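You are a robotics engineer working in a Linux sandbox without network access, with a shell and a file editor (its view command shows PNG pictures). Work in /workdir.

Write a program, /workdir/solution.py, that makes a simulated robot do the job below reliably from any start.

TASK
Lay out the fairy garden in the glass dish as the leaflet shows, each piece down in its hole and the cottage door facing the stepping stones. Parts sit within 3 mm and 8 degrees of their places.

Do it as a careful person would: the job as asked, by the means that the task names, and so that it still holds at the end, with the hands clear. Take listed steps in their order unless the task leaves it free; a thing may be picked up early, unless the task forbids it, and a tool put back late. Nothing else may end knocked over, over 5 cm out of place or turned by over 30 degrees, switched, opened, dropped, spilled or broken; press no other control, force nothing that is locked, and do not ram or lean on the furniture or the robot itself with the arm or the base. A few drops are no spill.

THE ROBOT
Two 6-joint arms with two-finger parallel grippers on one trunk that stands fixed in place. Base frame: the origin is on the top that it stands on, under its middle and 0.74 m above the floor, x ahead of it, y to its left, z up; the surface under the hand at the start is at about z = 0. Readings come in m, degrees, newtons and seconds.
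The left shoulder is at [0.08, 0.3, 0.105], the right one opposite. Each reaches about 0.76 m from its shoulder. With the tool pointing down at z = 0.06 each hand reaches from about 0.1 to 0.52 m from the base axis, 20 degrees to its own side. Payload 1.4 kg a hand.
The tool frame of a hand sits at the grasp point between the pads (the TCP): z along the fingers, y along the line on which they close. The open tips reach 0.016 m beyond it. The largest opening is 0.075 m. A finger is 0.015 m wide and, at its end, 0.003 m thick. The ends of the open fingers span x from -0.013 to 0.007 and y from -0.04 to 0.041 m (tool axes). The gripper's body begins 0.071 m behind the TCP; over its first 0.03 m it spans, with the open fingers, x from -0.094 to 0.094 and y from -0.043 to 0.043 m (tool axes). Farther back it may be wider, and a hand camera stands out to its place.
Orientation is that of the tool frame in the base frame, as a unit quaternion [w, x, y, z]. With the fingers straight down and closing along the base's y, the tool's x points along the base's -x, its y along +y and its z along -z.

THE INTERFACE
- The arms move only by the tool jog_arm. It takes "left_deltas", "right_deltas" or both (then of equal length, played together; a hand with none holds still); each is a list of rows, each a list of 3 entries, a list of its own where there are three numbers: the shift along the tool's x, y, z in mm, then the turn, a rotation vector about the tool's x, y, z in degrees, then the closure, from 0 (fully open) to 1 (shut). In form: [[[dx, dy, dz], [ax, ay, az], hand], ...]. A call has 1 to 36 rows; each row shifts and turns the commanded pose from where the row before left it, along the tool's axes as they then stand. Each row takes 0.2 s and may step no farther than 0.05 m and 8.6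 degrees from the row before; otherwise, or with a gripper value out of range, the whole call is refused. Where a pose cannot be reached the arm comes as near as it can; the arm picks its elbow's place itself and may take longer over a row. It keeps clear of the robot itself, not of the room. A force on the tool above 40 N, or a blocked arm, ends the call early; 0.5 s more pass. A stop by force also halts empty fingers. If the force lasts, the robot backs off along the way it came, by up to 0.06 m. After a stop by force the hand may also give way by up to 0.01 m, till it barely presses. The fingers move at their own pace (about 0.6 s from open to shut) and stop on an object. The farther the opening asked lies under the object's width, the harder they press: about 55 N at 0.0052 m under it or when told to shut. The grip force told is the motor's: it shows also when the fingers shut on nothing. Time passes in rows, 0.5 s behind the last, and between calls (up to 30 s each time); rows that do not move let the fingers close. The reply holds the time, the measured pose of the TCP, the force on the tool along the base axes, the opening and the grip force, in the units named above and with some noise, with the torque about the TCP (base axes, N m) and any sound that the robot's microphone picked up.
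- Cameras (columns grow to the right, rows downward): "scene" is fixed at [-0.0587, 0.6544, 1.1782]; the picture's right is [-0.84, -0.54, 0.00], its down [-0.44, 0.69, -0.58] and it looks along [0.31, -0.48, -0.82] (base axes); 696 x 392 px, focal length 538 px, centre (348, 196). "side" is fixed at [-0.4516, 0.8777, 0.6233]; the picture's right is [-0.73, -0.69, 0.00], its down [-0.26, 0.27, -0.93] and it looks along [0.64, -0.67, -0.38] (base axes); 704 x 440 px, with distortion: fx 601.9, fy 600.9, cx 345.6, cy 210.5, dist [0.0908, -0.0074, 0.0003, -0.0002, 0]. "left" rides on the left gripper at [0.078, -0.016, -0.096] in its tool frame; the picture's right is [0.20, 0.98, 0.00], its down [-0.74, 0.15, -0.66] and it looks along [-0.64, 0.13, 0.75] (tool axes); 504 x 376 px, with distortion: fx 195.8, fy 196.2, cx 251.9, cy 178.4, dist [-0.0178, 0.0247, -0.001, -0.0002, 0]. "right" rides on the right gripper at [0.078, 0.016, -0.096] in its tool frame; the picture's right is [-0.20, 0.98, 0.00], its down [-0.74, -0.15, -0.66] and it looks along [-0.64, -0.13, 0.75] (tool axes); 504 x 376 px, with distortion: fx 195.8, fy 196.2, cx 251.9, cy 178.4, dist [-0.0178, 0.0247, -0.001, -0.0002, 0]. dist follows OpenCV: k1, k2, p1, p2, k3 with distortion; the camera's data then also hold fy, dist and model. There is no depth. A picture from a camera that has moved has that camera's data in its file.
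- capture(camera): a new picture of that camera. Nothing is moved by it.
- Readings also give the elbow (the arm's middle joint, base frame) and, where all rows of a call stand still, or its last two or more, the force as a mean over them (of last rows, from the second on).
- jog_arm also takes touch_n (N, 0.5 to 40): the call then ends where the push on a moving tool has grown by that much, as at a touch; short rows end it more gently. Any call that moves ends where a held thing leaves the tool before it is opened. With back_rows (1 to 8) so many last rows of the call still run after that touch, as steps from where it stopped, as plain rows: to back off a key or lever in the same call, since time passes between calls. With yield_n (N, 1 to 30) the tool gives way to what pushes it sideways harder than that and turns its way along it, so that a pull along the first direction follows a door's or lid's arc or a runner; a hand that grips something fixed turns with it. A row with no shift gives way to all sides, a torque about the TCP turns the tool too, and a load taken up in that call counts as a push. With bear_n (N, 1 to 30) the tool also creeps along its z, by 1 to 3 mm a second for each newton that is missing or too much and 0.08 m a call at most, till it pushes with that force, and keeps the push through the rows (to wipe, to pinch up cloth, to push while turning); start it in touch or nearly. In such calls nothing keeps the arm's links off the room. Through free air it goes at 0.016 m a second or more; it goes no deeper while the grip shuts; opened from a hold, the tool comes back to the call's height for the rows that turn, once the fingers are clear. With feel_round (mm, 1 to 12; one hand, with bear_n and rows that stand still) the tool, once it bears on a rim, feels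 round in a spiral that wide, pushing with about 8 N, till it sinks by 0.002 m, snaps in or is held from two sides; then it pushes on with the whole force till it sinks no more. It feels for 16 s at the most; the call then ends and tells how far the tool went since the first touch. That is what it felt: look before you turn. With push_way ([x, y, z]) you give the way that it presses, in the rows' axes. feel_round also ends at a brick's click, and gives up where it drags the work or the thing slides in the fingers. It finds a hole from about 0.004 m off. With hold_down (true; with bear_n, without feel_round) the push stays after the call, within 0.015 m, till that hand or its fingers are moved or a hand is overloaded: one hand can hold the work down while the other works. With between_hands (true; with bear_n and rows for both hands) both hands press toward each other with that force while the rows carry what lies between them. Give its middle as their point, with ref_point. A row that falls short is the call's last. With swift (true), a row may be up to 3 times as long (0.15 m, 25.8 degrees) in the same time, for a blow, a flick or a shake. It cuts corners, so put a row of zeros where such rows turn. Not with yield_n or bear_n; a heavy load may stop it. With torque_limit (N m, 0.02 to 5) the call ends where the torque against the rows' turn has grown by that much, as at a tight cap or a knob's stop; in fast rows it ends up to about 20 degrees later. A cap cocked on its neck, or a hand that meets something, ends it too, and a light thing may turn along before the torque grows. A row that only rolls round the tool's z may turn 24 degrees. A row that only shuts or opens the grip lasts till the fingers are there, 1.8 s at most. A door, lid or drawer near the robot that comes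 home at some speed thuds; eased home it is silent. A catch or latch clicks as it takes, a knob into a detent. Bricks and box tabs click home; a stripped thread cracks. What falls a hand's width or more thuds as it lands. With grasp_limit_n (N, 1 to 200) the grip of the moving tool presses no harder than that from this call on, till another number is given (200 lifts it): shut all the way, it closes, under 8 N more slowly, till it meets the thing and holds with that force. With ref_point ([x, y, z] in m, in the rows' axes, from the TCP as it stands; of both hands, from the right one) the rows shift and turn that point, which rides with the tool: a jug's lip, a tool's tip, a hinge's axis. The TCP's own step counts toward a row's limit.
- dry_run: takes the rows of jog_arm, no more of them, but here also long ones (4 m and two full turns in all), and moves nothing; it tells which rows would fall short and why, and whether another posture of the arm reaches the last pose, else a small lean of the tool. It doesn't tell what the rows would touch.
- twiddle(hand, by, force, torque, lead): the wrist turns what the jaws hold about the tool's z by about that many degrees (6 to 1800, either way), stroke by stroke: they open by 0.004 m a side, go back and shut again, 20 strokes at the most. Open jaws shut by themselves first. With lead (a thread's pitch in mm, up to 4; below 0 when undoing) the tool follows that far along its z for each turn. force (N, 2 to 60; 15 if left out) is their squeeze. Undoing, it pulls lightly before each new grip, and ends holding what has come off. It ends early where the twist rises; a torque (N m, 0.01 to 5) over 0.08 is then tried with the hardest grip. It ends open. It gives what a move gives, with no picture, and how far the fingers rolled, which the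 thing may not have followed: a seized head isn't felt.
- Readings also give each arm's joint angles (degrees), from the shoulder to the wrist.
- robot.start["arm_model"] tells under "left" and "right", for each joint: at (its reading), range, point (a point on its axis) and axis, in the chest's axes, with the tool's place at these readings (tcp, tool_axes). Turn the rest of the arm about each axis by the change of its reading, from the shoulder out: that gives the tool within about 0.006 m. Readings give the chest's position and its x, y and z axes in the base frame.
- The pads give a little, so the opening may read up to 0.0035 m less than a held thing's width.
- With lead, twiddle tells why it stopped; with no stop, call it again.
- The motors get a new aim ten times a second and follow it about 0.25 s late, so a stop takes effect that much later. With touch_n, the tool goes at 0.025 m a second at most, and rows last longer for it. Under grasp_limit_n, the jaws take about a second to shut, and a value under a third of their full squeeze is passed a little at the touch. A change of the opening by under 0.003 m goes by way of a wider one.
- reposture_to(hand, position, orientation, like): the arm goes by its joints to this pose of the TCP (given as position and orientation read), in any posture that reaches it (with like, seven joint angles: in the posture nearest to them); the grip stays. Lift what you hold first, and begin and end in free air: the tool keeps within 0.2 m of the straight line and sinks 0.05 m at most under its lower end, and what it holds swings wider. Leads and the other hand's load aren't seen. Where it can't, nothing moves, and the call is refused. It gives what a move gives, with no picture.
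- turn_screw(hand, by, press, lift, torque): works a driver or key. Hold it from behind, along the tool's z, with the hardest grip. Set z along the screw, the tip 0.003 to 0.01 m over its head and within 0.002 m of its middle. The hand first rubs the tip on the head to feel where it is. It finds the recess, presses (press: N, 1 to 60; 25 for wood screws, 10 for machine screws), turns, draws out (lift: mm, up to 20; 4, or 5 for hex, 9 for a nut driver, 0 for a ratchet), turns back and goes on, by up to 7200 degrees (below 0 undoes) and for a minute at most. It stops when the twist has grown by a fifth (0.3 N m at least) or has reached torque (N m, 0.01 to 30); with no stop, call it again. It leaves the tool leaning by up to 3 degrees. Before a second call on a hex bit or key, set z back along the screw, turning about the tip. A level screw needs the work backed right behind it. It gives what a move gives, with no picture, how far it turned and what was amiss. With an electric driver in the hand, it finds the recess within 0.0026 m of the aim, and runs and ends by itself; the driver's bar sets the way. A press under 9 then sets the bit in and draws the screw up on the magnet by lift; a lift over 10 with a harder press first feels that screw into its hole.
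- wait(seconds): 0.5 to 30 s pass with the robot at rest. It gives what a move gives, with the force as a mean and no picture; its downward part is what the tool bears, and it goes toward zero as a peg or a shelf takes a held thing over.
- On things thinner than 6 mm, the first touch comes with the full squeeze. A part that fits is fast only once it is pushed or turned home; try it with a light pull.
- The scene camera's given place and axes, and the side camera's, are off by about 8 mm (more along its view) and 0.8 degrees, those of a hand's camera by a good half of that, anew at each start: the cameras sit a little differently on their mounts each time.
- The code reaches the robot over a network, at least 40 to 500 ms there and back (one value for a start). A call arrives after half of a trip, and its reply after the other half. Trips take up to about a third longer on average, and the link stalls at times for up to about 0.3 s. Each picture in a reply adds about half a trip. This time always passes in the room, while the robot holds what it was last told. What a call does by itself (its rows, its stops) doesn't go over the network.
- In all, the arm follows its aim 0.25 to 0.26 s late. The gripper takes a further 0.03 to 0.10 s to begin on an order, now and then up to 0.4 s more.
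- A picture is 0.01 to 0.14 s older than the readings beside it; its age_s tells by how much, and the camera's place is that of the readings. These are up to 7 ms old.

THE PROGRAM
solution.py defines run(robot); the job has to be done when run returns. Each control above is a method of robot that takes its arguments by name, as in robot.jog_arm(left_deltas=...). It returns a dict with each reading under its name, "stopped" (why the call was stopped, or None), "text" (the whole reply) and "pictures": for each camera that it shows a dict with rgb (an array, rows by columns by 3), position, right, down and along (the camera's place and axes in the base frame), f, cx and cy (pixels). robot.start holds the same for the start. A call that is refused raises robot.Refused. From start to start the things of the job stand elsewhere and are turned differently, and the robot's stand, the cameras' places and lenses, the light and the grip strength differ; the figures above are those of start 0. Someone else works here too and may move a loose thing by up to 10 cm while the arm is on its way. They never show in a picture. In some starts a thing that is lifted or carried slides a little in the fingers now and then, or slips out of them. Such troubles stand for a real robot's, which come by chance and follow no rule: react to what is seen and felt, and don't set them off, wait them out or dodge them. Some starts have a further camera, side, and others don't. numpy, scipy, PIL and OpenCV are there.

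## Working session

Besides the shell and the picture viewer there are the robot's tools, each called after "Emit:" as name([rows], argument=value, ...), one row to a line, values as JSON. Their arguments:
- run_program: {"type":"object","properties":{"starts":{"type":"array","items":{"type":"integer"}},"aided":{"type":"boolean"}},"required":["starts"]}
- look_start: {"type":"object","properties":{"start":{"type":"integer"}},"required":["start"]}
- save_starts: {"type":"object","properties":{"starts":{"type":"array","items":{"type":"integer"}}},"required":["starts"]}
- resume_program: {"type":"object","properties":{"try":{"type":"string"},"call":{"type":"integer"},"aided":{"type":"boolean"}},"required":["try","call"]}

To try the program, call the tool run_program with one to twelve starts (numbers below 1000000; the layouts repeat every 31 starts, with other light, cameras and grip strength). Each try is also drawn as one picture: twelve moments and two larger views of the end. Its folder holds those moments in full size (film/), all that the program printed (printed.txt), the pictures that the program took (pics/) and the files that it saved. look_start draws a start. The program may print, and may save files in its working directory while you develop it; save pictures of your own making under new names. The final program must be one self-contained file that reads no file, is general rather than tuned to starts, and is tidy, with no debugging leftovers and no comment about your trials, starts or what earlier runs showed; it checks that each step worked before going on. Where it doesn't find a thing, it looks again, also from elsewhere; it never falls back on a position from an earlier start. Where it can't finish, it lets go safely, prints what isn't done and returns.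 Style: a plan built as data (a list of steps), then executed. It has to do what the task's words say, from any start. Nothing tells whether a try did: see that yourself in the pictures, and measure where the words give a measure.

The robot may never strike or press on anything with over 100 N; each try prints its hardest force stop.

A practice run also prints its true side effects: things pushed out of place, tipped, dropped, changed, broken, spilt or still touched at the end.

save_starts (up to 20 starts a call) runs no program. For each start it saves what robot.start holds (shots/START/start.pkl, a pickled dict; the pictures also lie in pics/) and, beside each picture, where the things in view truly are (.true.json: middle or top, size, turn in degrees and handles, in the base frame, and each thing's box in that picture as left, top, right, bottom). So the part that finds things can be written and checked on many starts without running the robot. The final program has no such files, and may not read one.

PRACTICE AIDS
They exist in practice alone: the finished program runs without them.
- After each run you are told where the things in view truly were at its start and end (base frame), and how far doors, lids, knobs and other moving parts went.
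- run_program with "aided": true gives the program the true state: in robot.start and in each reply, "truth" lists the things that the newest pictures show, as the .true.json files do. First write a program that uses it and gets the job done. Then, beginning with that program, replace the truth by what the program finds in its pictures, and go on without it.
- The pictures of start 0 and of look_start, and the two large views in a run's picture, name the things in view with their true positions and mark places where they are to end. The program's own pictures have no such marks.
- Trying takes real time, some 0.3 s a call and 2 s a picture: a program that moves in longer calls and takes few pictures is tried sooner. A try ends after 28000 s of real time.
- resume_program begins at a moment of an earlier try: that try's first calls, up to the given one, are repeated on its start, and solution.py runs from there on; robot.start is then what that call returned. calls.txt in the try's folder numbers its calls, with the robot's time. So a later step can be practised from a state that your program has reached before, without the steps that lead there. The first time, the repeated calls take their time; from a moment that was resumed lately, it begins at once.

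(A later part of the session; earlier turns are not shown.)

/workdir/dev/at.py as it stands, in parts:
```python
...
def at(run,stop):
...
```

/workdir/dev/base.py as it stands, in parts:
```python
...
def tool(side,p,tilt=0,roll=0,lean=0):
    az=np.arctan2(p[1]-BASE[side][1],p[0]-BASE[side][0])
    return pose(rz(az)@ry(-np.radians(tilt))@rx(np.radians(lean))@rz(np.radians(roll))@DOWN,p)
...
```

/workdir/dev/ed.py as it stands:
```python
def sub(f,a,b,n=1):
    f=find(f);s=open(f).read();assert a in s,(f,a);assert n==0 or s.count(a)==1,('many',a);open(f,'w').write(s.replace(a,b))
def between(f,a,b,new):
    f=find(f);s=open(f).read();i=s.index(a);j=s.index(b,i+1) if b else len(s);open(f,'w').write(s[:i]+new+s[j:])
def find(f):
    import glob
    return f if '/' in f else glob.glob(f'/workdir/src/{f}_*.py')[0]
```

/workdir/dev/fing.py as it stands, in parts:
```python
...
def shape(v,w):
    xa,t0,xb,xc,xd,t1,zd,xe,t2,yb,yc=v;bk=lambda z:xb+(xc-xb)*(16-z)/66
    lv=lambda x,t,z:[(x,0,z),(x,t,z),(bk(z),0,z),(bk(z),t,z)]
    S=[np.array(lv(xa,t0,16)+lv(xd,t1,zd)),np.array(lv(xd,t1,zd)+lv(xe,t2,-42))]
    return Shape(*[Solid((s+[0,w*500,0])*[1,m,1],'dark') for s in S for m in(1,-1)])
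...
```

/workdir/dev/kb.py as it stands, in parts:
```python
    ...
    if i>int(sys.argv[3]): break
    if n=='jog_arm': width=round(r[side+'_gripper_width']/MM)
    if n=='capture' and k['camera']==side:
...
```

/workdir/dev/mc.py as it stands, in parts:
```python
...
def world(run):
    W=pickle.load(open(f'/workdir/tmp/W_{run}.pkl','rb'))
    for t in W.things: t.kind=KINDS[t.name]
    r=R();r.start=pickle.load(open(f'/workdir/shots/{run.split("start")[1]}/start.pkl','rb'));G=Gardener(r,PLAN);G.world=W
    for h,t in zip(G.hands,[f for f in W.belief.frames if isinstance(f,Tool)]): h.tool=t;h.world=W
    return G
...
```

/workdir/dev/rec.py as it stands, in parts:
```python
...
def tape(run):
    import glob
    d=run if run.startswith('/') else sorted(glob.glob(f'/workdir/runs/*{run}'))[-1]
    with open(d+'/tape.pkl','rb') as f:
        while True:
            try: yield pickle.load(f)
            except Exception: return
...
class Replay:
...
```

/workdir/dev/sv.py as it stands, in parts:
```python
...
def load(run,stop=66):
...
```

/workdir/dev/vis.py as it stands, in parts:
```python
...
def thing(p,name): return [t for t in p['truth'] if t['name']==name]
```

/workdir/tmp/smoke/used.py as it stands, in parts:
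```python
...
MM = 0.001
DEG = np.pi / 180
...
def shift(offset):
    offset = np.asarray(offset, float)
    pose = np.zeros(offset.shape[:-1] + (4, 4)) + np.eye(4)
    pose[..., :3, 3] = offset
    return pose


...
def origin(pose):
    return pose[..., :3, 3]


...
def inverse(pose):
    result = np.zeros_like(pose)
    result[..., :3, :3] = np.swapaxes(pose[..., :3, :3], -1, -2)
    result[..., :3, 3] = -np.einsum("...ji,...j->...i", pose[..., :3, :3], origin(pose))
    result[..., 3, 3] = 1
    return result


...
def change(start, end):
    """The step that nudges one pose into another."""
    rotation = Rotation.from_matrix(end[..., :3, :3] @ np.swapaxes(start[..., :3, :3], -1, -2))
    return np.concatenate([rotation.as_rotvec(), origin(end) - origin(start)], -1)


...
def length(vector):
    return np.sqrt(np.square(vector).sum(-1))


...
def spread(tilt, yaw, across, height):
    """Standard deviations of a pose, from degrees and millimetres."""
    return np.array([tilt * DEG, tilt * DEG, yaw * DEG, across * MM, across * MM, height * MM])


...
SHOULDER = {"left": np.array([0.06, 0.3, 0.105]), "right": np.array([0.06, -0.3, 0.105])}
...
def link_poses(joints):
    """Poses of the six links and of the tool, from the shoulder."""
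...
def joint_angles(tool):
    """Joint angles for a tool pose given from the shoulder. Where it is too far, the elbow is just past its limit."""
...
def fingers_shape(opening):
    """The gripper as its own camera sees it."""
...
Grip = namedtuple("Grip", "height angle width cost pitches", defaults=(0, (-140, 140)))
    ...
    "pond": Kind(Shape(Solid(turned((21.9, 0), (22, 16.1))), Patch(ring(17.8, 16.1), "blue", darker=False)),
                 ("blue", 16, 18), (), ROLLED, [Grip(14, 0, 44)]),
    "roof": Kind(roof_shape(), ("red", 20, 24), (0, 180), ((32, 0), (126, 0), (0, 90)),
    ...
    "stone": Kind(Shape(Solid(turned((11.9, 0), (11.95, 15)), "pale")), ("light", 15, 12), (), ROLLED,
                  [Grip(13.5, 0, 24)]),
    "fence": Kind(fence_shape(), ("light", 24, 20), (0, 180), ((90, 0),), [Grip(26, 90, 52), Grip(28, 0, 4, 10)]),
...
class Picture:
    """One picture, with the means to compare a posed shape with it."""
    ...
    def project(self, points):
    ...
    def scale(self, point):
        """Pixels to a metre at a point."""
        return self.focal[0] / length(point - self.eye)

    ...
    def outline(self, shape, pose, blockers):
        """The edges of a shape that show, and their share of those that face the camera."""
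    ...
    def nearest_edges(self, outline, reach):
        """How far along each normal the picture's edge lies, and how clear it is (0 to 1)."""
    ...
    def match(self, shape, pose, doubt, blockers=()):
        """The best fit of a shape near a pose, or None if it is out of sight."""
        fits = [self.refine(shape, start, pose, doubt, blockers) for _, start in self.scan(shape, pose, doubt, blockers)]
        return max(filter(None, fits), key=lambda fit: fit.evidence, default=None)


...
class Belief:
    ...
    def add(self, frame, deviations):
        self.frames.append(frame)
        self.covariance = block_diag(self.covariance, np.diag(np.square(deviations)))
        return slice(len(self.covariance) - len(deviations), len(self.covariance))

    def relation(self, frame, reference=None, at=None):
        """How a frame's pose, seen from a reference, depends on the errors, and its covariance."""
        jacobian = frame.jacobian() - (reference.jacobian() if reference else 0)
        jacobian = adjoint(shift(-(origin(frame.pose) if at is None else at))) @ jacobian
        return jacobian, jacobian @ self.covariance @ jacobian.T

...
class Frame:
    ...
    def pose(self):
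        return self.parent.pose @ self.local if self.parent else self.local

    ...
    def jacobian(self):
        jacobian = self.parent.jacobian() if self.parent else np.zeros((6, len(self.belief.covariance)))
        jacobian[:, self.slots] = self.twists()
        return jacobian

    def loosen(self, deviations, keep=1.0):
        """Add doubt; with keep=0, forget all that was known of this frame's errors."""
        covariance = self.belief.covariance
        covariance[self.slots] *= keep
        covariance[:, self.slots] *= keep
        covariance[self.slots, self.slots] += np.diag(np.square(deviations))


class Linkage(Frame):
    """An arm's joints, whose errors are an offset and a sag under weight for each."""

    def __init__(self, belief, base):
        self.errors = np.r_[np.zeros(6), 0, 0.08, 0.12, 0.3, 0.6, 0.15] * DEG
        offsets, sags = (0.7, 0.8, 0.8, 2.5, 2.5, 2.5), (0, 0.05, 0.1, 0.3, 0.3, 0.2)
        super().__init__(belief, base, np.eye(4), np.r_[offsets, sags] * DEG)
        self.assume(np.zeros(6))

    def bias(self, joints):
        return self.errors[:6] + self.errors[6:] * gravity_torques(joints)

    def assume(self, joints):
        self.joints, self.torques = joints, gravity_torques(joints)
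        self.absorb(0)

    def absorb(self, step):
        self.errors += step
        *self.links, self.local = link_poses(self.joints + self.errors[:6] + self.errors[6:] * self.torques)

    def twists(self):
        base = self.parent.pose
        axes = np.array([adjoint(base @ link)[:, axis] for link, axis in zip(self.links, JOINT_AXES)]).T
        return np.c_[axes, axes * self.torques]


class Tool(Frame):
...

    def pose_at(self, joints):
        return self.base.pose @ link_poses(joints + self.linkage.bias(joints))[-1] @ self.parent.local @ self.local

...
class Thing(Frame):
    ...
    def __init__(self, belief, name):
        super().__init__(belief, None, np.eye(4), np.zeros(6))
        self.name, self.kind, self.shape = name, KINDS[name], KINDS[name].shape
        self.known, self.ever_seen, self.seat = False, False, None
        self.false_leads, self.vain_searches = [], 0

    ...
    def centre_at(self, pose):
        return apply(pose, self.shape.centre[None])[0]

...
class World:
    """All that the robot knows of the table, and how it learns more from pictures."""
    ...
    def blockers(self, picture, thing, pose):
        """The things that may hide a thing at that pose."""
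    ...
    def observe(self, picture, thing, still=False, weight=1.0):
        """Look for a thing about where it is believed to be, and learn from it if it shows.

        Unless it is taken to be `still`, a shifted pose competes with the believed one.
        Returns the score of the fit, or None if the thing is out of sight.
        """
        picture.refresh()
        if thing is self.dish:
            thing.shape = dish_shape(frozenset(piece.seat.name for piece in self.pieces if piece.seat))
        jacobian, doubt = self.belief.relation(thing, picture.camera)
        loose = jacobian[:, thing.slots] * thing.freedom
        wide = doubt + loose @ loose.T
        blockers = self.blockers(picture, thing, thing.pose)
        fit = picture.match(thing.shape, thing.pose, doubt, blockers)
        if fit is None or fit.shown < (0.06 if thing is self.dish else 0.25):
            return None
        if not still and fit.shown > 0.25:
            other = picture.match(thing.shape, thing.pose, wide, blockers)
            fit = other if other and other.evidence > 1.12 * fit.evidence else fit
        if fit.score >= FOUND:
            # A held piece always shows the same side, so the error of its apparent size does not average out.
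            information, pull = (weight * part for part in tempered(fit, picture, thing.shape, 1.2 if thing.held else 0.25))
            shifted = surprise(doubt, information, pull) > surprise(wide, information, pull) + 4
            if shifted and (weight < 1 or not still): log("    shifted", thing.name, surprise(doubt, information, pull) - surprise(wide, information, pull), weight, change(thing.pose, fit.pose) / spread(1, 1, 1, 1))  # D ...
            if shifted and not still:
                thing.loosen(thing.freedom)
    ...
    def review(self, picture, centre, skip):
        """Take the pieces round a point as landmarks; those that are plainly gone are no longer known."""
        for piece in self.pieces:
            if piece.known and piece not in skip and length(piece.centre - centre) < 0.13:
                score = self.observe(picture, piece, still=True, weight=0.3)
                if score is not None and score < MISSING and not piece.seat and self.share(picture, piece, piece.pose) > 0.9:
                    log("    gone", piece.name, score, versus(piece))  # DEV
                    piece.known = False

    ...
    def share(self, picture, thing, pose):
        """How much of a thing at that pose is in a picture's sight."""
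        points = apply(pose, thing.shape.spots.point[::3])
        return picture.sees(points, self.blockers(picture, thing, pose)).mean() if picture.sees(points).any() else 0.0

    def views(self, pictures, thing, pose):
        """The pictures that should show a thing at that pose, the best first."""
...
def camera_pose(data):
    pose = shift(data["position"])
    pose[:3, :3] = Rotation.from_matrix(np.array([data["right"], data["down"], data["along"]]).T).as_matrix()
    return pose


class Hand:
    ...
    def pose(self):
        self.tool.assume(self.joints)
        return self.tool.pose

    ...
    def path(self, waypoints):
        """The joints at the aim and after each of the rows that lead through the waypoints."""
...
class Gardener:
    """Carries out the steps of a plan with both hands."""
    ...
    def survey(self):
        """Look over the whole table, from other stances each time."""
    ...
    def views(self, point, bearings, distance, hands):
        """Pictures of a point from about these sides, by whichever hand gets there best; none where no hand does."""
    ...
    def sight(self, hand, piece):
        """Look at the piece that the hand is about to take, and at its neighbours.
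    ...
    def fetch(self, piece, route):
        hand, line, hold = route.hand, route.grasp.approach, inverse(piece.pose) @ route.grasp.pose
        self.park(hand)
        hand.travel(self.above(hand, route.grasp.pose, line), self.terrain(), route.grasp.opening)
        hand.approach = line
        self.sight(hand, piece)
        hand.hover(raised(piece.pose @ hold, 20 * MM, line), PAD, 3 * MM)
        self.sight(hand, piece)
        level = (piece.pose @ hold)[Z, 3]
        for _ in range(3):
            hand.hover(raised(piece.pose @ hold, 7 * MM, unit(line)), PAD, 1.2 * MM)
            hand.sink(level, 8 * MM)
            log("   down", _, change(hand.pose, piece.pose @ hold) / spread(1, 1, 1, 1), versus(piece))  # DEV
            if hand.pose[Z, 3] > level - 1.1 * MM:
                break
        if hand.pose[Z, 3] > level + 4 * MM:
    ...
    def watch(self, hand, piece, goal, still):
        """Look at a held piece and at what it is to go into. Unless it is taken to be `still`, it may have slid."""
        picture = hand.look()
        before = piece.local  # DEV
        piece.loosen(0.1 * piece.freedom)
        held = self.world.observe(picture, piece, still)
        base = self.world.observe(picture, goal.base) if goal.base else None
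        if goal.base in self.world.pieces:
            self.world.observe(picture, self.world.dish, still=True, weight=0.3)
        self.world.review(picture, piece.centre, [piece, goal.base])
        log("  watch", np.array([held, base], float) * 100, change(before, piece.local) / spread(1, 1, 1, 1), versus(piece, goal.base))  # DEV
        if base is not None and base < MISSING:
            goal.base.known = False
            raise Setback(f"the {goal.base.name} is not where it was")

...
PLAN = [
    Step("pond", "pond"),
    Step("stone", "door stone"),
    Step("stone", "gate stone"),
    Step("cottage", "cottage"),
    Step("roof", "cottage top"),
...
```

```bash
cd /workdir/dev; cat > kz.py <<'EOF'
# kz.py RUN... : how each find moves the believed height of the left hand (near, far)
from at import *
np.set_printoptions(precision=1,suppress=True,linewidth=200,floatmode='fixed')
st=World.study
for run in sys.argv[1:]:
    R=Replay(run,66);G=Gardener(R,PLAN);o=[];h=G.hands[0]
    J=np.array([[0,10,105,65,0,0],[0,55,47,79,0,0]])*DEG
    def study(s,p,t):
        r=st(s,p,t);l=h.tool.local;h.tool.local=np.eye(4);z=(h.tool.pose_at(J)[:,2,3]-link_poses(J)[-1][:,2,3]-.105)/MM;h.tool.local=l
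        o.append(f"{t.name[:4]} {z[0]:.1f},{z[1]:.1f}");return r
    World.study=study
    try: G.survey()
    except End: pass
    print(run,' | '.join(o))
EOF
python kz.py 036_start{94,110,107,111,99,123,129}
```

```text
036_start94 dish 3.8,2.4 | hold 5.2,4.5 | leaf 5.0,4.2 | leaf 5.0,4.1 | pond 5.0,4.0 | roof 4.6,3.6 | fern 4.8,4.0 | fern 5.0,4.5 | moss 5.0,4.5 | red  5.1,4.7 | red  5.2,5.0 | yell 5.3,5.2 | cott 5.3,5.0 | chim 5.3,5.3 | ston 5.4,5.4 | ston 5.4,5.3 | fenc 5.2,4.9 | fenc 5.2,4.8
036_start110 dish 3.3,2.3 | hold 3.8,3.0 | leaf 3.8,3.0 | leaf 3.7,2.7 | pond 4.0,3.1 | roof 3.8,2.2 | fern 4.0,2.1 | fern 4.6,3.4 | moss 4.5,3.1 | red  4.6,3.6 | red  4.6,4.1 | yell 4.6,4.2 | cott 4.6,4.2 | chim 4.6,4.2 | ston 4.5,4.1 | ston 4.6,4.1 | fenc 4.6,4.1 | fenc 4.7,4.6
036_start107 dish 2.9,1.5 | hold 2.9,1.4 | leaf 2.9,1.4 | leaf 2.9,1.4 | pond 3.4,2.3 | roof 3.5,3.2 | fern 3.6,3.6 | fern 3.8,3.8 | moss 3.7,4.0 | red  3.8,4.0 | red  3.7,3.7 | yell 3.7,3.4 | cott 3.7,3.6 | chim 3.8,3.7 | ston 3.8,3.8 | ston 3.8,3.9 | fenc 3.8,3.5 | fenc 3.7,3.4
036_start111 dish 3.8,1.1 | hold 6.0,5.9 | leaf 6.0,5.8 | pond 6.7,6.3 | roof 6.6,6.6 | fern 6.6,6.3 | fern 7.2,7.0 | moss 6.7,6.5 | red  6.7,6.5 | red  6.7,6.4 | yell 6.6,6.1 | cott 6.5,5.9 | chim 6.5,6.0 | ston 6.4,5.9 | ston 6.8,6.8 | fenc 6.8,6.8 | fenc 6.7,6.8
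036_start99 dish 3.5,1.3 | hold 3.9,2.5 | leaf 3.8,2.4 | leaf 3.8,2.4 | pond 3.9,2.7 | roof 3.9,2.7 | fern 3.6,1.9 | fern 3.7,1.9 | moss 3.5,1.7 | red  3.5,2.0 | red  3.6,2.3 | yell 3.5,2.3 | cott 3.7,2.4 | chim 3.6,2.0 | ston 3.6,2.1 | ston 3.7,2.1 | fenc 3.7,2.3 | fenc 3.7,2.3
036_start123 dish 2.4,-0.3 | hold 2.6,0.6 | leaf 2.5,0.4 | pond 2.5,0.9 | roof 2.2,1.6 | fern 2.7,1.9 | fern 2.8,1.7 | moss 2.6,1.5 | red  2.6,1.5 | red  2.6,1.5 | yell 2.6,1.5 | cott 2.6,1.5 | chim 2.7,1.5 | ston 2.8,1.8 | ston 2.9,2.0 | fenc 2.8,1.8 | fenc 2.8,2.0
036_start129 dish 2.4,1.0 | hold 2.9,2.5 | leaf 2.8,2.2 | leaf 2.8,2.2 | pond 3.0,2.7 | roof 2.9,2.5 | fern 3.2,2.9 | fern 2.9,2.5 | moss 2.7,2.2 | red  2.9,2.8 | red  3.0,3.3 | yell 2.9,2.9 | cott 3.1,3.0 | chim 3.1,3.1 | ston 3.2,3.2 | ston 3.1,3.1 | fenc 3.0,3.3 | fenc 3.1,3.8
```

```bash
cd /workdir/dev; sed -n '1,/^FINGER/p' ../src/p2_shapes.py | sed -n '1,140p'
```

```text
# ------------------------------------------------------------------------------- shapes
# Sizes are in millimetres. A model's origin is the middle of its foot.

# Paint: trapezoids of hue (degrees), saturation, brightness (the table's is 1) and, where
# given, brightness against the surroundings.
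ANY = (-999, -998, 998, 999)
PAINTS = {
    "red": ((-18, -8, 11, 14.5), (0.25, 0.42, 2, 3), (0.1, 0.2, 8, 9)),
    "terracotta": ((10, 14, 22, 26), (0.28, 0.42, 2, 3), (0.12, 0.22, 8, 9)),
    "yellow": ((35, 39.5, 58, 66), (0.33, 0.48, 2, 3), (0.2, 0.38, 8, 9)),
    "green": ((54, 64, 125, 145), (0.15, 0.3, 2, 3), (0.04, 0.1, 8, 9)),
    "blue": ((180, 192, 235, 250), (0.12, 0.28, 2, 3), (0.12, 0.22, 8, 9)),
    "wood": ((24, 29, 39, 48), (0.24, 0.33, 0.6, 0.72), (0.45, 0.7, 8, 9)),
    "soil": ((12, 20, 33, 40), (0.13, 0.21, 0.42, 0.52), (0.2, 0.32, 0.98, 1.2)),
    "cream": ((28, 35, 62, 75), (0.06, 0.13, 0.33, 0.42), (0.2, 0.4, 8, 9)),
    "dark": (ANY, (-2, -1, 0.45, 0.6), (-2, -1, 0.45, 0.62)),
    "pale": (ANY, (-2, -1, 0.28, 0.42), (0.15, 0.33, 8, 9)),
    "light": (ANY, (-2, -1, 0.2, 0.3), (0.6, 0.8, 8, 9), (1.02, 1.14, 8, 9)),
    "paper": (ANY, (-2, -1, 0.18, 0.26), (1.1, 1.25, 8, 9)),
}
PAINT_INDEX = {name: k for k, name in enumerate(PAINTS)}

# Samples along edges and over faces. An edge with a `side` of 1 is dark on its left.
Edges = namedtuple("Edges", "point along face other_face sharp side trust")
Spots = namedtuple("Spots", "point face area paint")


def ring(radius, z, x=0.0, y=0.0, count=32):
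    angle = np.arange(count) * 2 * np.pi / count
    return np.c_[x + radius * np.cos(angle), y + radius * np.sin(angle), np.full(count, z)]


def rectangle(half_x, half_y, z, x=0.0, y=0.0):
    return np.array([(x + i * half_x, y + j * half_y, z) for i, j in ((1, 1), (-1, 1), (-1, -1), (1, -1))])


def turned(*profile):
    """A body of revolution through (radius, height) pairs."""
    return np.vstack([ring(radius, z, count=32 if len(profile) < 4 else 20) for radius, z in profile])


def box(half_x, half_y, bottom, top, x=0.0, y=0.0):
    return np.vstack([rectangle(half_x, half_y, z, x, y) for z in (bottom, top)])


def joined(parts):
    return type(parts[0])(*map(np.concatenate, zip(*parts)))


def subset(samples, keep):
    return type(samples)(*(field[keep] for field in samples))


def sample_edge(start, end, face, other_face, step, side, trust):
    count = int(np.ceil(length(end - start) / step))
    points = start + np.outer((np.arange(count) + 0.5) / count, end - start)
    sharp = face is other_face or face @ other_face < 0.8
    fields = ((end - start) / count, face, other_face, sharp, side, trust)
    return Edges(points, *(np.repeat([field], count, 0) for field in fields))


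def sample_faces(triangles, faces, step, paint):
    areas = length(np.cross(triangles[:, 1] - triangles[:, 0], triangles[:, 2] - triangles[:, 0])) / 2
    count = int(np.clip(areas.sum() / (2 * step) ** 2, 8, 120))
    random = np.random.default_rng(0)
    which = np.searchsorted(np.cumsum(areas), (np.arange(count) + 0.5) / count * areas.sum())
    points = np.einsum("nk,nkd->nd", random.dirichlet((2, 2, 2), count), triangles[which])
    return Spots(points, faces[which], np.full(count, areas.sum() / count), np.full(count, PAINT_INDEX[paint]))


class Solid:
    """A convex body. `trust` says how well its edges show in pictures."""

    def __init__(self, points, paint=None, trust=1.0):
        self.hull = ConvexHull(np.asarray(points, float) * MM)
        self.corners = self.hull.points[self.hull.vertices]
        self.planes = np.unique(self.hull.equations.round(7), axis=0)
        self.centre = (self.corners.min(0) + self.corners.max(0)) / 2
        self.radius = length(self.corners - self.centre).max()
        self.paint, self.trust = paint, trust

    def edges(self, step):
        faces = self.hull.equations[:, :3]
        for i, (corners, neighbours) in enumerate(zip(self.hull.simplices, self.hull.neighbors)):
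            for k, j in enumerate(neighbours):
                if j > i and faces[i] @ faces[j] < 0.9999:
                    start, end = self.hull.points[np.delete(corners, k)]
                    yield sample_edge(start, end, faces[i], faces[j], step, 0, self.trust)

    def spots(self, step):
        return sample_faces(self.hull.points[self.hull.simplices], self.hull.equations[:, :3], step, self.paint)

    def hides(self, eye, points):
        """Which of the points lie behind or inside the body, as seen from the eye."""
        normals, offsets = self.planes[:, :3], self.planes[:, 3] + 0.15 * MM
        at_eye = normals @ eye + offsets
        rate = (points - eye) @ normals.T
        crossing = -at_eye / np.where(abs(rate) < 1e-12, 1e-12, rate)
        enters = np.where(rate < 0, crossing, 0).max(1)
        leaves = np.where(rate >= 0, crossing, 1).min(1)
        return enters < np.minimum(leaves, 1)


class Patch:
    """A flat mark or a hole's mouth; its corners run anticlockwise as seen from outside."""

    def __init__(self, points, paint=None, trust=1.0, darker=True):
        self.corners = np.asarray(points, float) * MM
        self.face = unit(np.cross(self.corners[1] - self.corners[0], self.corners[2] - self.corners[1]))
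        self.paint, self.trust, self.darker = paint, trust, darker

    def edges(self, step):
        for start, end in zip(self.corners, np.roll(self.corners, -1, 0)):
            yield sample_edge(start, end, self.face, self.face, step, int(self.darker), self.trust)

    def spots(self, step):
        fan = np.stack([self.corners, np.roll(self.corners, -1, 0), 0 * self.corners + self.corners.mean(0)], 1)
        return sample_faces(fan, np.tile(self.face, (len(fan), 1)), step, self.paint)


class Stroke:
    """An open line that shows from one side."""

    paint, trust = None, 1.0

    def __init__(self, points, face):
        self.corners, self.face = np.asarray(points, float) * MM, np.asarray(face, float)

    def edges(self, step):
        for start, end in itertools.pairwise(self.corners):
            yield sample_edge(start, end, self.face, self.face, step, 0, self.trust)


class Shape:
    """What a thing looks like and what room it takes. A `rough` one has edges that stray from the model's."""

    def __init__(self, *parts, step=2.5, rough=1.0):
        self.solids = [part for part in parts if isinstance(part, Solid)]
        self.edges = joined([edge for part in parts if part.trust for edge in part.edges(step * MM)])
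        self.spots = joined([part.spots(step * MM) for part in parts if part.paint])
```

```bash
cd /workdir/dev; cat > ks.py <<'EOF'
# ks.py RUN... : height and scale of each kind, against the dish in the same pictures
from at import *
import collections
np.set_printoptions(precision=1,suppress=True,linewidth=200,floatmode='fixed')
S=collections.defaultdict(list)
for run in sys.argv[1:]:
    G=at(run,66);W=G.world;H={h.side:h for h in G.hands};P=[]
    for i,(n,k,r) in enumerate(tape(run)):
        if i>66: break
        if n=='capture' and k['camera'] in H:
            h=H[k['camera']];d=r['pictures'][h.side];j=joint_angles(shift(-SHOULDER[h.side])@camera_pose(d)@inverse(h.mount))
            p=Picture(d,h.camera,j,fingers_shape(75))
            if W.share(p,W.dish,W.dish.pose)>.5 and p.scale(W.dish.centre)>480:
                f=p.match(W.dish.shape,W.dish.pose,np.diag(spread(.5,.5,4,4)**2))
                if f.score>.55: p.pose=W.dish.pose@inverse(f.pose)@p.pose;p.eye=origin(p.pose);P.append(p)
    for t in W.things[1:]:
        ps=[p for p in W.views(P,t,t.pose) if length(t.centre-W.dish.centre)<(.36 if t.name in('holder','leaflet') else .27)]
        if not t.known or len(ps)<3 or t.tilt>.1: continue
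        A=np.diag([1,1e3,1e3,1e3,10.]);b=np.zeros(5)
        for p in ps:
            bl=W.blockers(p,t,t.pose);f=p.match(t.shape,t.pose,np.diag(spread(.01,1*bool(t.kind.yaws),2,1)**2),bl)
            if not f or f.score<.35: continue
            ol,_=p.outline(t.shape,f.pose,bl);off,cl=p.nearest_edges(ol,1.5)
            sl=((p.project(ol.point+1e-5*np.eye(3)[:,None])-ol.pixel)*ol.normal).sum(-1).T/1e-5
            rel=ol.point-t.centre_at(f.pose);J=np.c_[np.cross(rel,sl)[:,2],sl,(sl*rel)[:,:2].sum(1)];w=2*ol.weight*cl/(1+(off/.6)**2)**1.5
            d=np.r_[change(t.pose,f.pose)[2:],0];a=(J.T*w)@J;c=(J.T*w)@(off+J@d)
            sh=np.linalg.inv(np.eye(5)+a@np.diag([.2*DEG,.7*MM,.7*MM,.7*MM,0])**2);A=A+sh@a;b=b+sh@c
        x=np.linalg.solve(A,b);S[t.name].append((x[3]/MM,x[4]*100,*np.sqrt(np.diag(np.linalg.inv(A)))[3:]*(1000,100)))
for n,v in S.items():
    v=np.array(v);print(n,len(v),'z %.1f scale%% %.1f'%tuple(np.median(v[:,:2],0)),'sd',v[:,:2].std(0),np.median(v[:,2:],0), v[:,0] if n=='holder' else '')
EOF
python ks.py 036_start{94,110,107,111,99,123,129,106,112,115,119,121} 033_start{29,37,54,67}
```

```text
fern 9 z 0.1 scale% -1.6 sd [0.6 0.5] [0.5 0.6] 
holder 14 z -0.4 scale% -0.2 sd [0.4 0.3] [0.6 0.3] [-0.5  0.1 -0.5 -0.1 -0.9 -0.1 -0.5 -0.7 -1.6 -0.0 -0.1 -0.8 -0.3 -0.2]
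leaflet 12 z 1.9 scale% 0.0 sd [1.4 2.0] [0.4 0.2] 
pond 5 z -0.5 scale% -0.9 sd [0.5 0.3] [0.6 0.5] 
roof 3 z -0.7 scale% -0.2 sd [0.5 0.3] [0.6 0.3] 
moss 7 z 1.4 scale% -1.0 sd [0.3 0.5] [0.6 0.5] 
red toadstool 9 z -0.5 scale% -1.3 sd [0.3 0.8] [0.5 0.9] 
cottage 8 z -0.5 scale% -0.6 sd [0.2 0.3] [0.5 0.3] 
yellow toadstool 5 z 0.1 scale% -1.2 sd [0.2 0.5] [0.5 0.9] 
stone 12 z -0.5 scale% -1.6 sd [0.2 0.5] [0.9 0.7] 
chimney 3 z 0.2 scale% -2.3 sd [0.2 0.5] [0.7 1.9] 
```

```bash
cd /workdir/dev; cat > km.py <<'EOF'
# km.py RUN... : the survey's calibration (present code) against close free fits of the dish
from at import *
np.set_printoptions(precision=1,suppress=True,linewidth=200,floatmode='fixed')
def refs(run):
    f=f'/workdir/tmp/refs_{run}.pkl'
    if not os.path.exists(f):
        G=at(run,66);W=G.world;H={h.side:h for h in G.hands};last=np.zeros(6);width={'left':75,'right':75};o=[]
        for i,(n,k,r) in enumerate(tape(run)):
            if n=='jog_arm' and not isinstance(r,str): width={s:round(r[s+'_gripper_width']/MM) for s in H}
            if i>66 and n=='capture' and k['camera'] in H:
                h=H[k['camera']];d=r['pictures'][h.side];j=joint_angles(shift(-SHOULDER[h.side])@camera_pose(d)@inverse(h.mount))
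                if abs(j-last).max()<8*DEG: continue
                last=j;p=Picture(d,h.camera,j,fingers_shape(width[h.side]))
                if W.share(p,W.dish,W.dish.pose)>.4 and p.eye[2]<.23:
                    m=p.match(W.dish.shape,W.dish.pose,np.diag(spread(1,1,4,4)**2))
                    if m and m.score>.4: o.append((h.side,j,inverse(m.pose)@p.pose))
        pickle.dump(o,open(f,'wb'))
    return pickle.load(open(f,'rb'))
A=[];txt=[]
for run in sys.argv[1:]:
    G=Gardener(Replay(run,66),PLAN);H={h.side:h for h in G.hands}
    try: G.survey()
    except End: pass
    o=[]
    for s,j,T in refs(run):
        h=H[s];h.tool.local=np.eye(4);o.append([s=='left',j[1]/DEG,*change(h.tool.pose_at(j),G.world.dish.pose@T@inverse(h.camera.local))[3:]/MM])
    o=np.array(o);A+=list(o);txt.append(f"{run[9:]}:{o[o[:,0]==1,4].mean():.1f}"+(f"/{o[o[:,0]==0,4].mean():.1f}" if (o[:,0]==0).any() else '')+''.join(' LOST '+t.name for t in G.world.pieces if not t.known))
A=np.array(A);print(' '.join(txt));print('mean z',A[:,4].mean().round(2),'far',A[A[:,1]>35,4].mean().round(2),'rms',np.sqrt((A[:,2:]**2).mean(0)),'z5%',np.percentile(A[:,4],[2,98]))
EOF
cat > km <<'EOF'
#!/bin/bash
cd /workdir/dev; export OMP_NUM_THREADS=1 OPENBLAS_NUM_THREADS=1
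python km.py 036_start{94,110,107,111,99,123} > /tmp/k1 2>&1 & python km.py 036_start{129,106,112,115,119,121} >/tmp/k2 2>&1; wait; cat /tmp/k1 /tmp/k2
EOF
chmod +x km; time ./km
```

```text
94:-2.1 110:-1.3/-1.4 107:-0.9/0.3 111:-1.8/-2.3 99:-0.7 123:-0.0/-1.1
mean z -1.35 far -2.0 rms [1.5 1.5 1.6] z5% [-3.7  0.5]
129:-1.0/-0.5 106:-0.6/-2.2 112:-1.0 115:-1.0/-0.8 119:-0.8/-1.7 121:-0.5/-1.0
mean z -0.89 far -1.29 rms [1.4 1.4 1.1] z5% [-2.4  0.4]
real	4m49.754s
user	9m0.111s
sys	0m2.228s
```

```bash
cd /workdir/dev; cat > _e.py <<'EOF'
from ed import *
sub('p4','''class Linkage(Frame):''','''class Scale:
    """By what part a thing looks larger than its model; one picture can't tell that from its being nearer."""

    def __init__(self, belief, deviation):
        self.excess, self.slots = 0.0, belief.add(self, [deviation])

    def absorb(self, step):
        self.excess += step[0]


class Linkage(Frame):''')
sub('p5','''        self.known, self.ever_seen, self.seat = False, False, None
''','''        self.scale = Scale(belief, 0.35 * MM * self.shape.rough / self.shape.radius)
        self.known, self.ever_seen, self.seat = False, False, None
''')
between('p5','''        jacobian, doubt = self.belief.relation(thing, picture.camera)
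        loose''','''        if fit is None or fit.shown''','''        jacobian, nearer = self.belief.relation(thing, picture.camera)[0], picture.eye - thing.centre
        jacobian[3:, thing.scale.slots] = nearer[:, None]
        expected, doubt = shift(thing.scale.excess * nearer) @ thing.pose, jacobian @ self.belief.covariance @ jacobian.T
        loose = jacobian[:, thing.slots] * thing.freedom
        wide = doubt + loose @ loose.T
        blockers = self.blockers(picture, thing, thing.pose)
        fit = picture.match(thing.shape, expected, doubt, blockers)
''')
sub('p5','other = picture.match(thing.shape, thing.pose, wide, blockers)','other = picture.match(thing.shape, expected, wide, blockers)')
EOF
python _e.py; time ./km
```

```text
94:-1.3 110:-0.7/-1.2 107:-0.8/0.3 111:-1.1/-1.9 99:-0.3 123:0.5/-1.0
mean z -0.87 far -1.22 rms [1.5 1.4 1.2] z5% [-2.4  1.4]
129:-0.2/-0.1 106:-0.2/-1.6 112:-0.5 115:-0.8/-0.5 119:-0.1/-1.1 121:-0.1/-0.8
mean z -0.44 far -0.73 rms [1.3 1.3 0.8] z5% [-2.0  0.8]
real	4m52.605s
user	8m57.876s
sys	0m1.091s
```

```bash
cd /workdir/dev; grep -h "find leaflet" ../runs/03[36]_*/out.txt | grep "^66" | cut -c1-150; cat > _t.py <<'EOF'
from at import *
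wg=World.weigh
def weigh(s,p,t,poses):
    v=wg(s,p,t,poses)
    if t.name=='leaflet': print((origin(poses[0])/MM).round(),round(np.arctan2(poses[0][1,0],poses[0][0,0])/DEG),'->',(origin(v.pose)/MM).round(),round(v.score,2),len(s.views(p,t,poses[0])))
    return v
World.weigh=weigh
G=Gardener(Replay('036_start94',66),PLAN)
try: G.survey()
except End: pass
EOF
python _t.py
```

```text
66 find leaflet [(0.63, 1.42, 509, -779, 0, 0), (0.62, 1.4, 505, -762, 0, 0), (0.61, 1.09, 506, -765, 0, 0), (0.53, 1.26, 479, 39, 0, 0)]
66 find leaflet [(0.63, 1.42, 509, -779, 0, 0), (0.62, 1.4, 505, -762, 0, 0), (0.6, 1.09, 506, -763, 0, 0)]
66 find leaflet [(0.54, 1.16, 464, -441, 0, 0), (0.48, 1.37, 425, 523, 0, 0), (0.29, 0.8, 435, 465, 0, 0), (0.28, 0.79, 564, -568, 0, 0)]
66 find leaflet [(0.55, 1.18, 465, -440, 0, 0), (0.33, 1.0, 587, -608, 0, 0), (0.28, 0.82, 563, -556, 0, 0), (0.28, 0.76, 478, -404, 0, 0)]
66 find leaflet [(0.51, 0.99, 495, -770, 0, 0), (0.49, 0.97, 493, -725, 0, 0), (0.43, 1.47, 503, 111, 0, 0), (0.29, 0.66, 497, -660, 0, 0)]
66 find leaflet [(0.51, 1.0, 495, -770, 0, 0), (0.49, 0.97, 495, -725, 0, 0), (0.3, 0.68, 498, -658, 0, 0)]
66 find leaflet [(0.43, 1.2, 446, 170, 0, 0), (0.34, 0.71, 451, -666, 0, 0)]
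66 find leaflet [(0.52, 1.14, 458, -783, 0, 0), (0.37, 0.86, 453, -726, 0, 0), (0.32, 0.65, 452, -665, 0, 0)]
66 find leaflet [(0.6, 1.22, 502, -773, 0, 0), (0.56, 1.66, 478, 127, 0, 0), (0.31, 0.78, 504, -607, 0, 0), (0.26, 0.67, 479, 32, 0, 0)]
66 find leaflet [(0.59, 1.23, 505, -770, 0, 0), (0.39, 0.87, 505, -680, 0, 0), (0.39, 0.87, 505, -675, 0, 0), (0.31, 0.71, 503, -628, 0, 0)]
66 find leaflet [(0.46, 1.06, 503, -671, 0, 0), (0.4, 1.33, 479, 245, 0, 0), (0.4, 1.06, 504, -589, 0, 0)]
66 find leaflet [(0.45, 1.04, 503, -670, 0, 0), (0.36, 0.9, 506, -597, 0, 0)]
66 find leaflet [(0.59, 1.2, 498, -670, 0, 0), (0.44, 1.39, 504, 157, 0, 0), (0.32, 0.8, 501, -595, 0, 0)]
66 find leaflet [(0.49, 1.43, 499, 149, 0, 0)]
66 find leaflet [(0.49, 1.53, 474, 388, 0, 0), (0.28, 0.63, 510, -513, 0, 0)]
66 find leaflet [(0.37, 0.79, 512, -505, 0, 0), (0.36, 1.11, 633, -593, 0, 0), (0.33, 1.07, 608, -597, 0, 0), (0.27, 0.77, 628, -636, 0, 0)]
66 find leaflet [(0.58, 1.73, 506, 114, 0, 0), (0.57, 1.01, 513, -767, 0, 0), (0.37, 0.81, 514, -672, 0, 0), (0.3, 0.78, 513, -597, 0, 0)]
66 find leaflet [(0.59, 1.05, 513, -767, 0, 0), (0.39, 0.82, 627, -737, 0, 0), (0.36, 0.81, 514, -668, 0, 0), (0.29, 0.74, 510, -587, 0, 0)]
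66 find leaflet [(0.59, 1.63, 506, 95, 0, 0), (0.46, 1.28, 615, 145, 0, 0), (0.44, 1.07, 504, -733, 0, 0), (0.26, 0.81, 505, 176, 0, 0)]
66 find leaflet [(0.44, 1.07, 504, -733, 0, 0), (0.26, 0.66, 633, -719, 0, 0)]
66 find leaflet [(0.52, 1.33, 497, -4, 0, 0), (0.51, 1.25, 512, -17, 0, 0), (0.35, 1.02, 618, -22, 0, 0)]
66 find leaflet []
66 find leaflet [(0.54, 1.64, 459, 97, 0, 0), (0.37, 0.65, 452, -674, 0, 0), (0.34, 0.68, 450, -638, 0, 0)]
66 find leaflet [(0.37, 0.65, 453, -676, 0, 0), (0.36, 0.66, 450, -638, 0, 0)]
66 find leaflet [(0.44, 1.24, 449, 172, 0, 0), (0.35, 0.71, 451, -706, 0, 0), (0.34, 0.69, 452, -710, 0, 0), (0.34, 0.92, 447, 84, 0, 0)]
66 find leaflet [(0.36, 0.77, 450, -710, 0, 0), (0.32, 0.65, 452, -708, 0, 0), (0.31, 0.66, 451, -706, 0, 0)]
66 find leaflet [(0.62, 1.38, 504, -681, 0, 0), (0.52, 1.59, 500, 197, 0, 0), (0.43, 1.22, 496, 206, 0, 0), (0.28, 0.78, 506, 113, 0, 0)]
66 find leaflet [(0.59, 1.3, 504, -683, 0, 0)]
66 find leaflet [(0.61, 1.31, 502, -733, 0, 0), (0.6, 1.43, 499, -735, 0, 0), (0.56, 1.2, 503, -739, 0, 0), (0.41, 1.22, 480, 127, 0, 0)]
66 find leaflet [(0.44, 1.32, 479, 127, 0, 0), (0.25, 0.67, 479, 238, 0, 0)]
66 find leaflet [(0.47, 1.64, 508, -103, 0, 0), (0.27, 0.7, 503, 6, 0, 0)]
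66 find leaflet []
66 find leaflet [(0.55, 1.15, 501, -671, 0, 0), (0.45, 1.34, 471, 254, 0, 0), (0.42, 1.0, 503, -598, 0, 0), (0.27, 0.68, 460, 359, 0, 0)]
66 find leaflet [(0.55, 1.16, 501, -671, 0, 0), (0.46, 1.04, 503, -607, 0, 0), (0.33, 0.78, 571, -604, 0, 0)]
66 find leaflet [(0.59, 1.21, 505, -679, 0, 0), (0.5, 1.63, 507, 154, 0, 0), (0.32, 0.8, 503, -599, 0, 0), (0.31, 0.81, 496, 207, 0, 0)]
66 find leaflet [(0.59, 1.21, 505, -679, 0, 0), (0.32, 0.81, 503, -599, 0, 0)]
66 find leaflet [(0.56, 0.98, 507, -767, 0, 0), (0.53, 1.56, 502, 111, 0, 0), (0.4, 0.85, 508, -703, 0, 0), (0.26, 0.61, 511, -611, 0, 0)]
66 find leaflet [(0.55, 0.97, 507, -768, 0, 0), (0.33, 0.7, 508, -704, 0, 0), (0.26, 0.61, 511, -611, 0, 0)]
66 find leaflet [(0.58, 1.62, 505, 92, 0, 0), (0.48, 1.02, 501, -744, 0, 0), (0.31, 0.71, 504, -666, 0, 0), (0.28, 0.74, 504, -602, 0, 0)]
66 find leaflet [(0.5, 1.07, 501, -744, 0, 0), (0.31, 0.71, 504, -666, 0, 0), (0.29, 0.77, 504, -603, 0, 0)]
66 find leaflet [(0.4, 1.04, 494, -3, 0, 0), (0.32, 0.75, 510, -16, 0, 0)]
66 find leaflet []
66 find leaflet [(0.58, 1.12, 450, -767, 0, 0), (0.5, 1.47, 455, 98, 0, 0), (0.27, 0.73, 459, 8, 0, 0)]
66 find leaflet [(0.58, 1.12, 450, -768, 0, 0)]
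66 find leaflet [(0.53, 1.39, 451, -424, 0, 0), (0.51, 1.42, 425, 523, 0, 0), (0.4, 0.9, 453, -437, 0, 0)]
66 find leaflet [(0.37, 0.85, 450, -446, 0, 0)]
66 find leaflet [(0.55, 1.08, 489, -759, 0, 0), (0.51, 1.61, 498, 107, 0, 0), (0.43, 0.95, 493, -674, 0, 0), (0.35, 0.94, 498, 214, 0, 0)]
66 find leaflet [(0.62, 1.16, 488, -760, 0, 0), (0.4, 0.88, 494, -673, 0, 0), (0.3, 0.7, 494, -617, 0, 0)]
[ 448. -432.    0.] 0 -> [ 450. -427.    0.] 0.55 3
[420. 524.   0.] 0 -> [424. 522.   0.] 0.51 6
[424. 636.   0.] 0 -> [424. 636.   0.] 0.15 7
[456. 460.   0.] 20 -> [456. 460.   0.] 0.21 6
[ 564. -556.    0.] -4 -> [ 562. -554.   -0.] 0.23 2
[ 448. -432.    0.] 0 -> [ 449. -422.    0.] 0.56 3
[620. 468.   0.] 0 -> [620. 468.   0.] 0.01 2
[620. 532.   0.] 0 -> [620. 532.   0.] 0.0 1
[620. 612.   0.] 0 -> [620. 612.   0.] 0.0 1
[ 564. -556.    0.] -4 -> [ 562. -554.   -0.] 0.23 2
```

```bash
cd /workdir/dev; cat > _e.py <<'EOF'
from ed import *
sub('p5','''        """Take the pieces round a point as landmarks; those that are plainly gone are no longer known."""
''','''        """Take the dish and the pieces round a point as landmarks; pieces that are plainly gone are no longer known."""
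        if self.dish not in skip:
            self.observe(picture, self.dish, still=True, weight=0.7)
''')
sub('p8','''        if goal.base in self.world.pieces:
            self.world.observe(picture, self.world.dish, still=True, weight=0.3)
''','')
sub('p2b','[Grip(14, 0, 44)]','[Grip(15, 0, 44)]')
sub('p2b','[Grip(13.5, 0, 24)]','[Grip(14.5, 0, 24)]')
sub('p4','''    def pose_at(self, joints):''','''    def age(self):
        """Trust the calibration a little less, so that new pictures count for more than old ones."""
        self.base.loosen(spread(0.05, 0.02, 0.2, 0.3))

    def pose_at(self, joints):''')
sub('p8','''        hand.approach = line
        self.sight(hand, piece)
''','''        hand.approach = line
        hand.tool.age()
        self.sight(hand, piece)
''')
EOF
python _e.py; ./lg 036_start107 96 150 'DRY|hover|find' 200 | head -40; ./lg 036_start110 66 142 'DRY|hover|find' 200 | head -60
```

```text
97 verify 0.89 True [-0.2 -0.1 -0.5 0.5 -0.7 -0.3] | err [-1.0 -0.4 -0.2] tilt 0/0 foot 044
97 ROUTE stone left cost 1.7 tilt 5 width 24 door stone [23.3 52.7 51.0 70.4 -1.9 -37.6]
100 sight stone 0.75 [0 0 0 -0.3 0.3 0] | err [-0.8 -3.1 -0.5] tilt 0/0 foot 0
102 sight stone 0.61 [0 0 0 -0.1 0.1 0] | err [-0.8 -3.2 -0.5] tilt 0/0 foot 0
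106 down 0 [0.1 -0.2 -0.1 0.5 0.5 1.1] | err [-0.7 -3.3 -0.5] tilt 0/0 foot 0
108 held 22.70 [0 -0.5 0 -2.9 0 -2.8] | err [-1.5 -2.9 -0.5] tilt 0/0 foot 0
112 watch [60.5 71.9] [-0.3 -2.5 0 -1.4 0.4 -0.9] | err [0.8 0.7 -0.5] tilt 2/0 foot 082
114 watch [66.5 65.0] [-0.3 -0.4 0 0 0.1 -0.0] | err [0.9 0.2 -0.4] tilt 1/2 foot 059
117 landed 0 1.4 of 2.5 [0.1 0.4 0.1 -0.2 0.5 -4.6] [3.6 -1.9 12.2] | err [0.2 1.5 -0.8] tilt 0/2 foot 049
120 watch [65.4 63.9] [-0.2 -0.1 0 0 0 0] | err [0.2 0.6 0.2] tilt 1/2 foot 056
124 landed 1 1.2 of 2.0 [-0.1 -0.2 -0.1 0.9 -0.1 -4.8] [2.0 -0.3 12.0] | err [0.1 2.1 -0.6] tilt 0/3 foot 049
Setback: the stone can't be set down the way it is held.
128 watch [68.5 nan] [-0.1 -0.2 0 0 0.1 -0.0] | err [-3.1 -1.3 0.4] tilt 1/3 foot 035
130 watch [61.0 nan] [-0.1 0.4 0 0.1 0 0.2] | err [-3.1 -2.6 0.1] tilt 0/3 foot 004
132 landed 0 -0.5 of 0 [0.2 -0.1 0 -0.1 0 -0.5] [-0.7 0.3 7.9] | err [-2.9 -2.0 0] tilt 0/3 foot 0
136 verify 0.74 False | err [-2.4 -2.0 -0.5] tilt 0/0 foot 0
136 ROUTE stone left cost 0.4 tilt 0 width 24 door stone [24.0 7.5 120.8 49.6 1.4 -58.1]
139 sight stone 0.78 [0 0 0 -0.1 0.2 -0.0] | err [-2.4 -1.8 -0.5] tilt 0/0 foot 0
141 sight stone 0.68 [0 0 -0.1 0 0 -0.0] | err [-2.4 -1.8 -0.5] tilt 0/0 foot 0
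144 down 0 [0 0.1 0 -0.9 -0.4 -0.3] | err [-2.4 -1.8 -0.5] tilt 0/0 foot 0
146 held 22.40 [0 -0.1 0 0 0 0.2] | err [-3.0 -1.8 -0.5] tilt 0/0 foot 0
150 watch [79.3 72.6] [-0.2 -2.0 0 -1.5 0.3 -0.9] | err [0.8 0.5 -0.1] tilt 2/0 foot 083
66 stands fence 0.55 [0.1 -1.1 -0.0]
66 stands fence 0.43 [0.8 -1.1 0]
67 ROUTE pond left cost 4.6 tilt 0 width 44 pond [-78.5 -19.1 143.9 53.6 1.5 -25.7]
70 sight pond 0.83 [0 0 0 0.1 0 -0.0] | err [-3.0 6.1 0.1] tilt 0/0 foot 0
71 regained [-0.2 -0.2 0.1 -0.1 -0.1 -0.2]
74 sight pond 0.78 [0 0 0 0.1 0 0] | err [-2.9 6.3 0] tilt 0/0 foot 0
75 regained [-0.1 -0.1 0.1 -0.1 -0.1 0]
79 down 0 [0 0.2 0.2 -0.2 0.3 -0.1] | err [-2.9 6.4 0] tilt 0/0 foot 0
81 held 41.80 [0 0 0 0 0 -0.1] | err [-2.7 6.6 0] tilt 0/0 foot 0
83 regained [0.1 0.1 -0.2 0.5 0 0.2]
86 shifted pond 51.79 1.00 [-20.3 -15.0 -0.2 2.2 -2.6 0.4]
86 watch [76.4 69.6] [-0.5 -25.1 0 -2.4 0.1 -1.7] | err [-0.6 0.3 1.5] tilt 26/23 foot 069
87 regained [0.2 -0.1 0.1 0.2 0.2 0.1]
90 watch [84.5 69.0] [0.3 -0.8 0 -0.4 0 0.4] | err [-0.6 0 0.8] tilt 2/2 foot 08
92 watch [84.5 73.5] [0.2 -0.3 0 -0.2 0 0.2] | err [-1.0 -0.5 0.1] tilt 0/3 foot 055
96 landed 0 1.9 of 3.7 [-0.1 0 0 -1.0 1.1 -4.1] [2.8 1.0 6.4] | err [-0.1 -1.3 0.2] tilt 0/3 foot 047
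99 watch [85.7 70.0] [0.1 0.1 0 0.2 -0.1 -0.2] | err [-0.5 -1.1 2.6] tilt 1/3 foot 047
102 landed 1 0.4 of 1.9 [0.2 0.4 -0.1 -0.4 0.3 -5.6] [4.5 0.2 7.7] | err [0.3 -1.4 1.7] tilt 0/3 foot 047
Setback: the pond can't be set down the way it is held.
106 watch [48.0 nan] [-0.3 -0.1 0 -0.2 0 -0.3] | err [-1.0 5.8 1.9] tilt 1/3 foot 033
107 regained [0 -0.2 0.3 -0.2 0 0]
110 watch [52.1 nan] [-0.3 -0.4 0 -0.2 0 -0.1] | err [-1.3 5.8 2.4] tilt 1/3 foot 005
111 regained [-0.1 -0.2 0 0 -0.1 0]
115 landed 0 -2.7 of 0 [0.4 0.8 0.4 0.2 0.5 -2.8] [-0.8 -1.6 6.0] | err [-1.3 4.6 0.8] tilt 1/5 foot -0.001
119 verify 0.19 False | err [-1.0 5.0 0.1] tilt 0/0 foot 0
Looking for the pond.
120 regained [0 -0.2 0.2 0.1 0.1 -0.0]
142 searched pond True | err [-2.1 3.9 0.1] tilt 0/0 foot 0
142 ROUTE pond left cost 0.5 tilt 0 width 44 pond [-75.0 41.2 70.2 66.6 1.2 83.8]
```

```bash
cd /workdir/dev; ./lg 036_start110 96 102 'DRY|find' 200; cat > _t.py <<'EOF'
from at import *
import re
np.set_printoptions(precision=1,suppress=True,linewidth=200,floatmode='fixed')
o=[]
for run in ('036_start107','036_start110','036_start111','036_start115'):
    held=[int(l.split()[0]) for l in open(f'/workdir/runs/{run}/out.txt') if ' held ' in l and 'STOP' not in l]
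    R={}
    for i,(n,k,r) in enumerate(tape(run)):
        if any(0<=h-i<3 for h in held): R[i]=(list(k)[0].split('_')[0],r,k)
    for h in held:
        s=R[h][0];p=[np.array(R[h-d][1][s+'_position'])/MM for d in (2,1,0)]
        o.append([R[h][1][s+'_joint angles'][1],*(p[1]-p[0]),*(p[2]-p[1]),sum(x[0][2] for x in R[h-1][2][s+'_deltas'])])
o=np.array(o);o=o[o[:,0].argsort()]
for c in np.array_split(o,6): print(c.mean(0),'|',c.std(0),'|',c.min(0)[[3,6]])
EOF
python _t.py
```

```text
96 landed 0 1.9 of 3.7 [-0.1 0 0 -1.0 1.1 -4.1] [2.8 1.0 6.4] | err [-0.1 -1.3 0.2] tilt 0/3 foot 047
98 hover 0 [0.3 0.5 4.2] [-0.1 -0.5 0.1]
99 watch [85.7 70.0] [0.1 0.1 0 0.2 -0.1 -0.2] | err [-0.5 -1.1 2.6] tilt 1/3 foot 047
100 hover 0 [-0.3 -0.1 0.5] [0 0.1 -0.0]
102 landed 1 0.4 of 1.9 [0.2 0.4 -0.1 -0.4 0.3 -5.6] [4.5 0.2 7.7] | err [0.3 -1.4 1.7] tilt 0/3 foot 047
Setback: the pond can't be set down the way it is held.
[-12.4  -0.3  -0.2  -0.0  -0.1   0.4  -0.1  -1.8] | [9.8 0.4 0.5 0.2 0.3 0.6 0.1 0.9] | [-0.5 -0.3]
[ 5.8 -0.2 -0.3  0.0  0.2  0.2 -0.2 -2.0] | [4.2 0.2 0.4 0.2 0.3 0.2 0.3 1.0] | [-0.5 -1.0]
[18.1 -0.2 -0.4  0.2  0.1  0.1 -0.1 -3.2] | [4.3 0.4 0.3 0.2 0.2 0.2 0.1 0.7] | [-0.3 -0.3]
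[29.2 -0.3 -0.3  0.2 -0.0 -0.1 -0.1 -3.9] | [2.0 0.5 0.5 0.3 0.2 0.2 0.1 0.8] | [-0.6 -0.3]
[37.4 -0.1 -0.2  0.0 -0.2  0.2 -0.6 -4.5] | [1.7 0.2 0.5 0.6 0.4 0.7 0.9 1.1] | [-1.7 -2.9]
[47.2 -0.4  0.0 -0.7  0.0 -0.2  0.0 -2.0] | [4.8 1.0 0.7 1.5 0.3 0.3 0.7 2.3] | [-4.7 -1.3]
```

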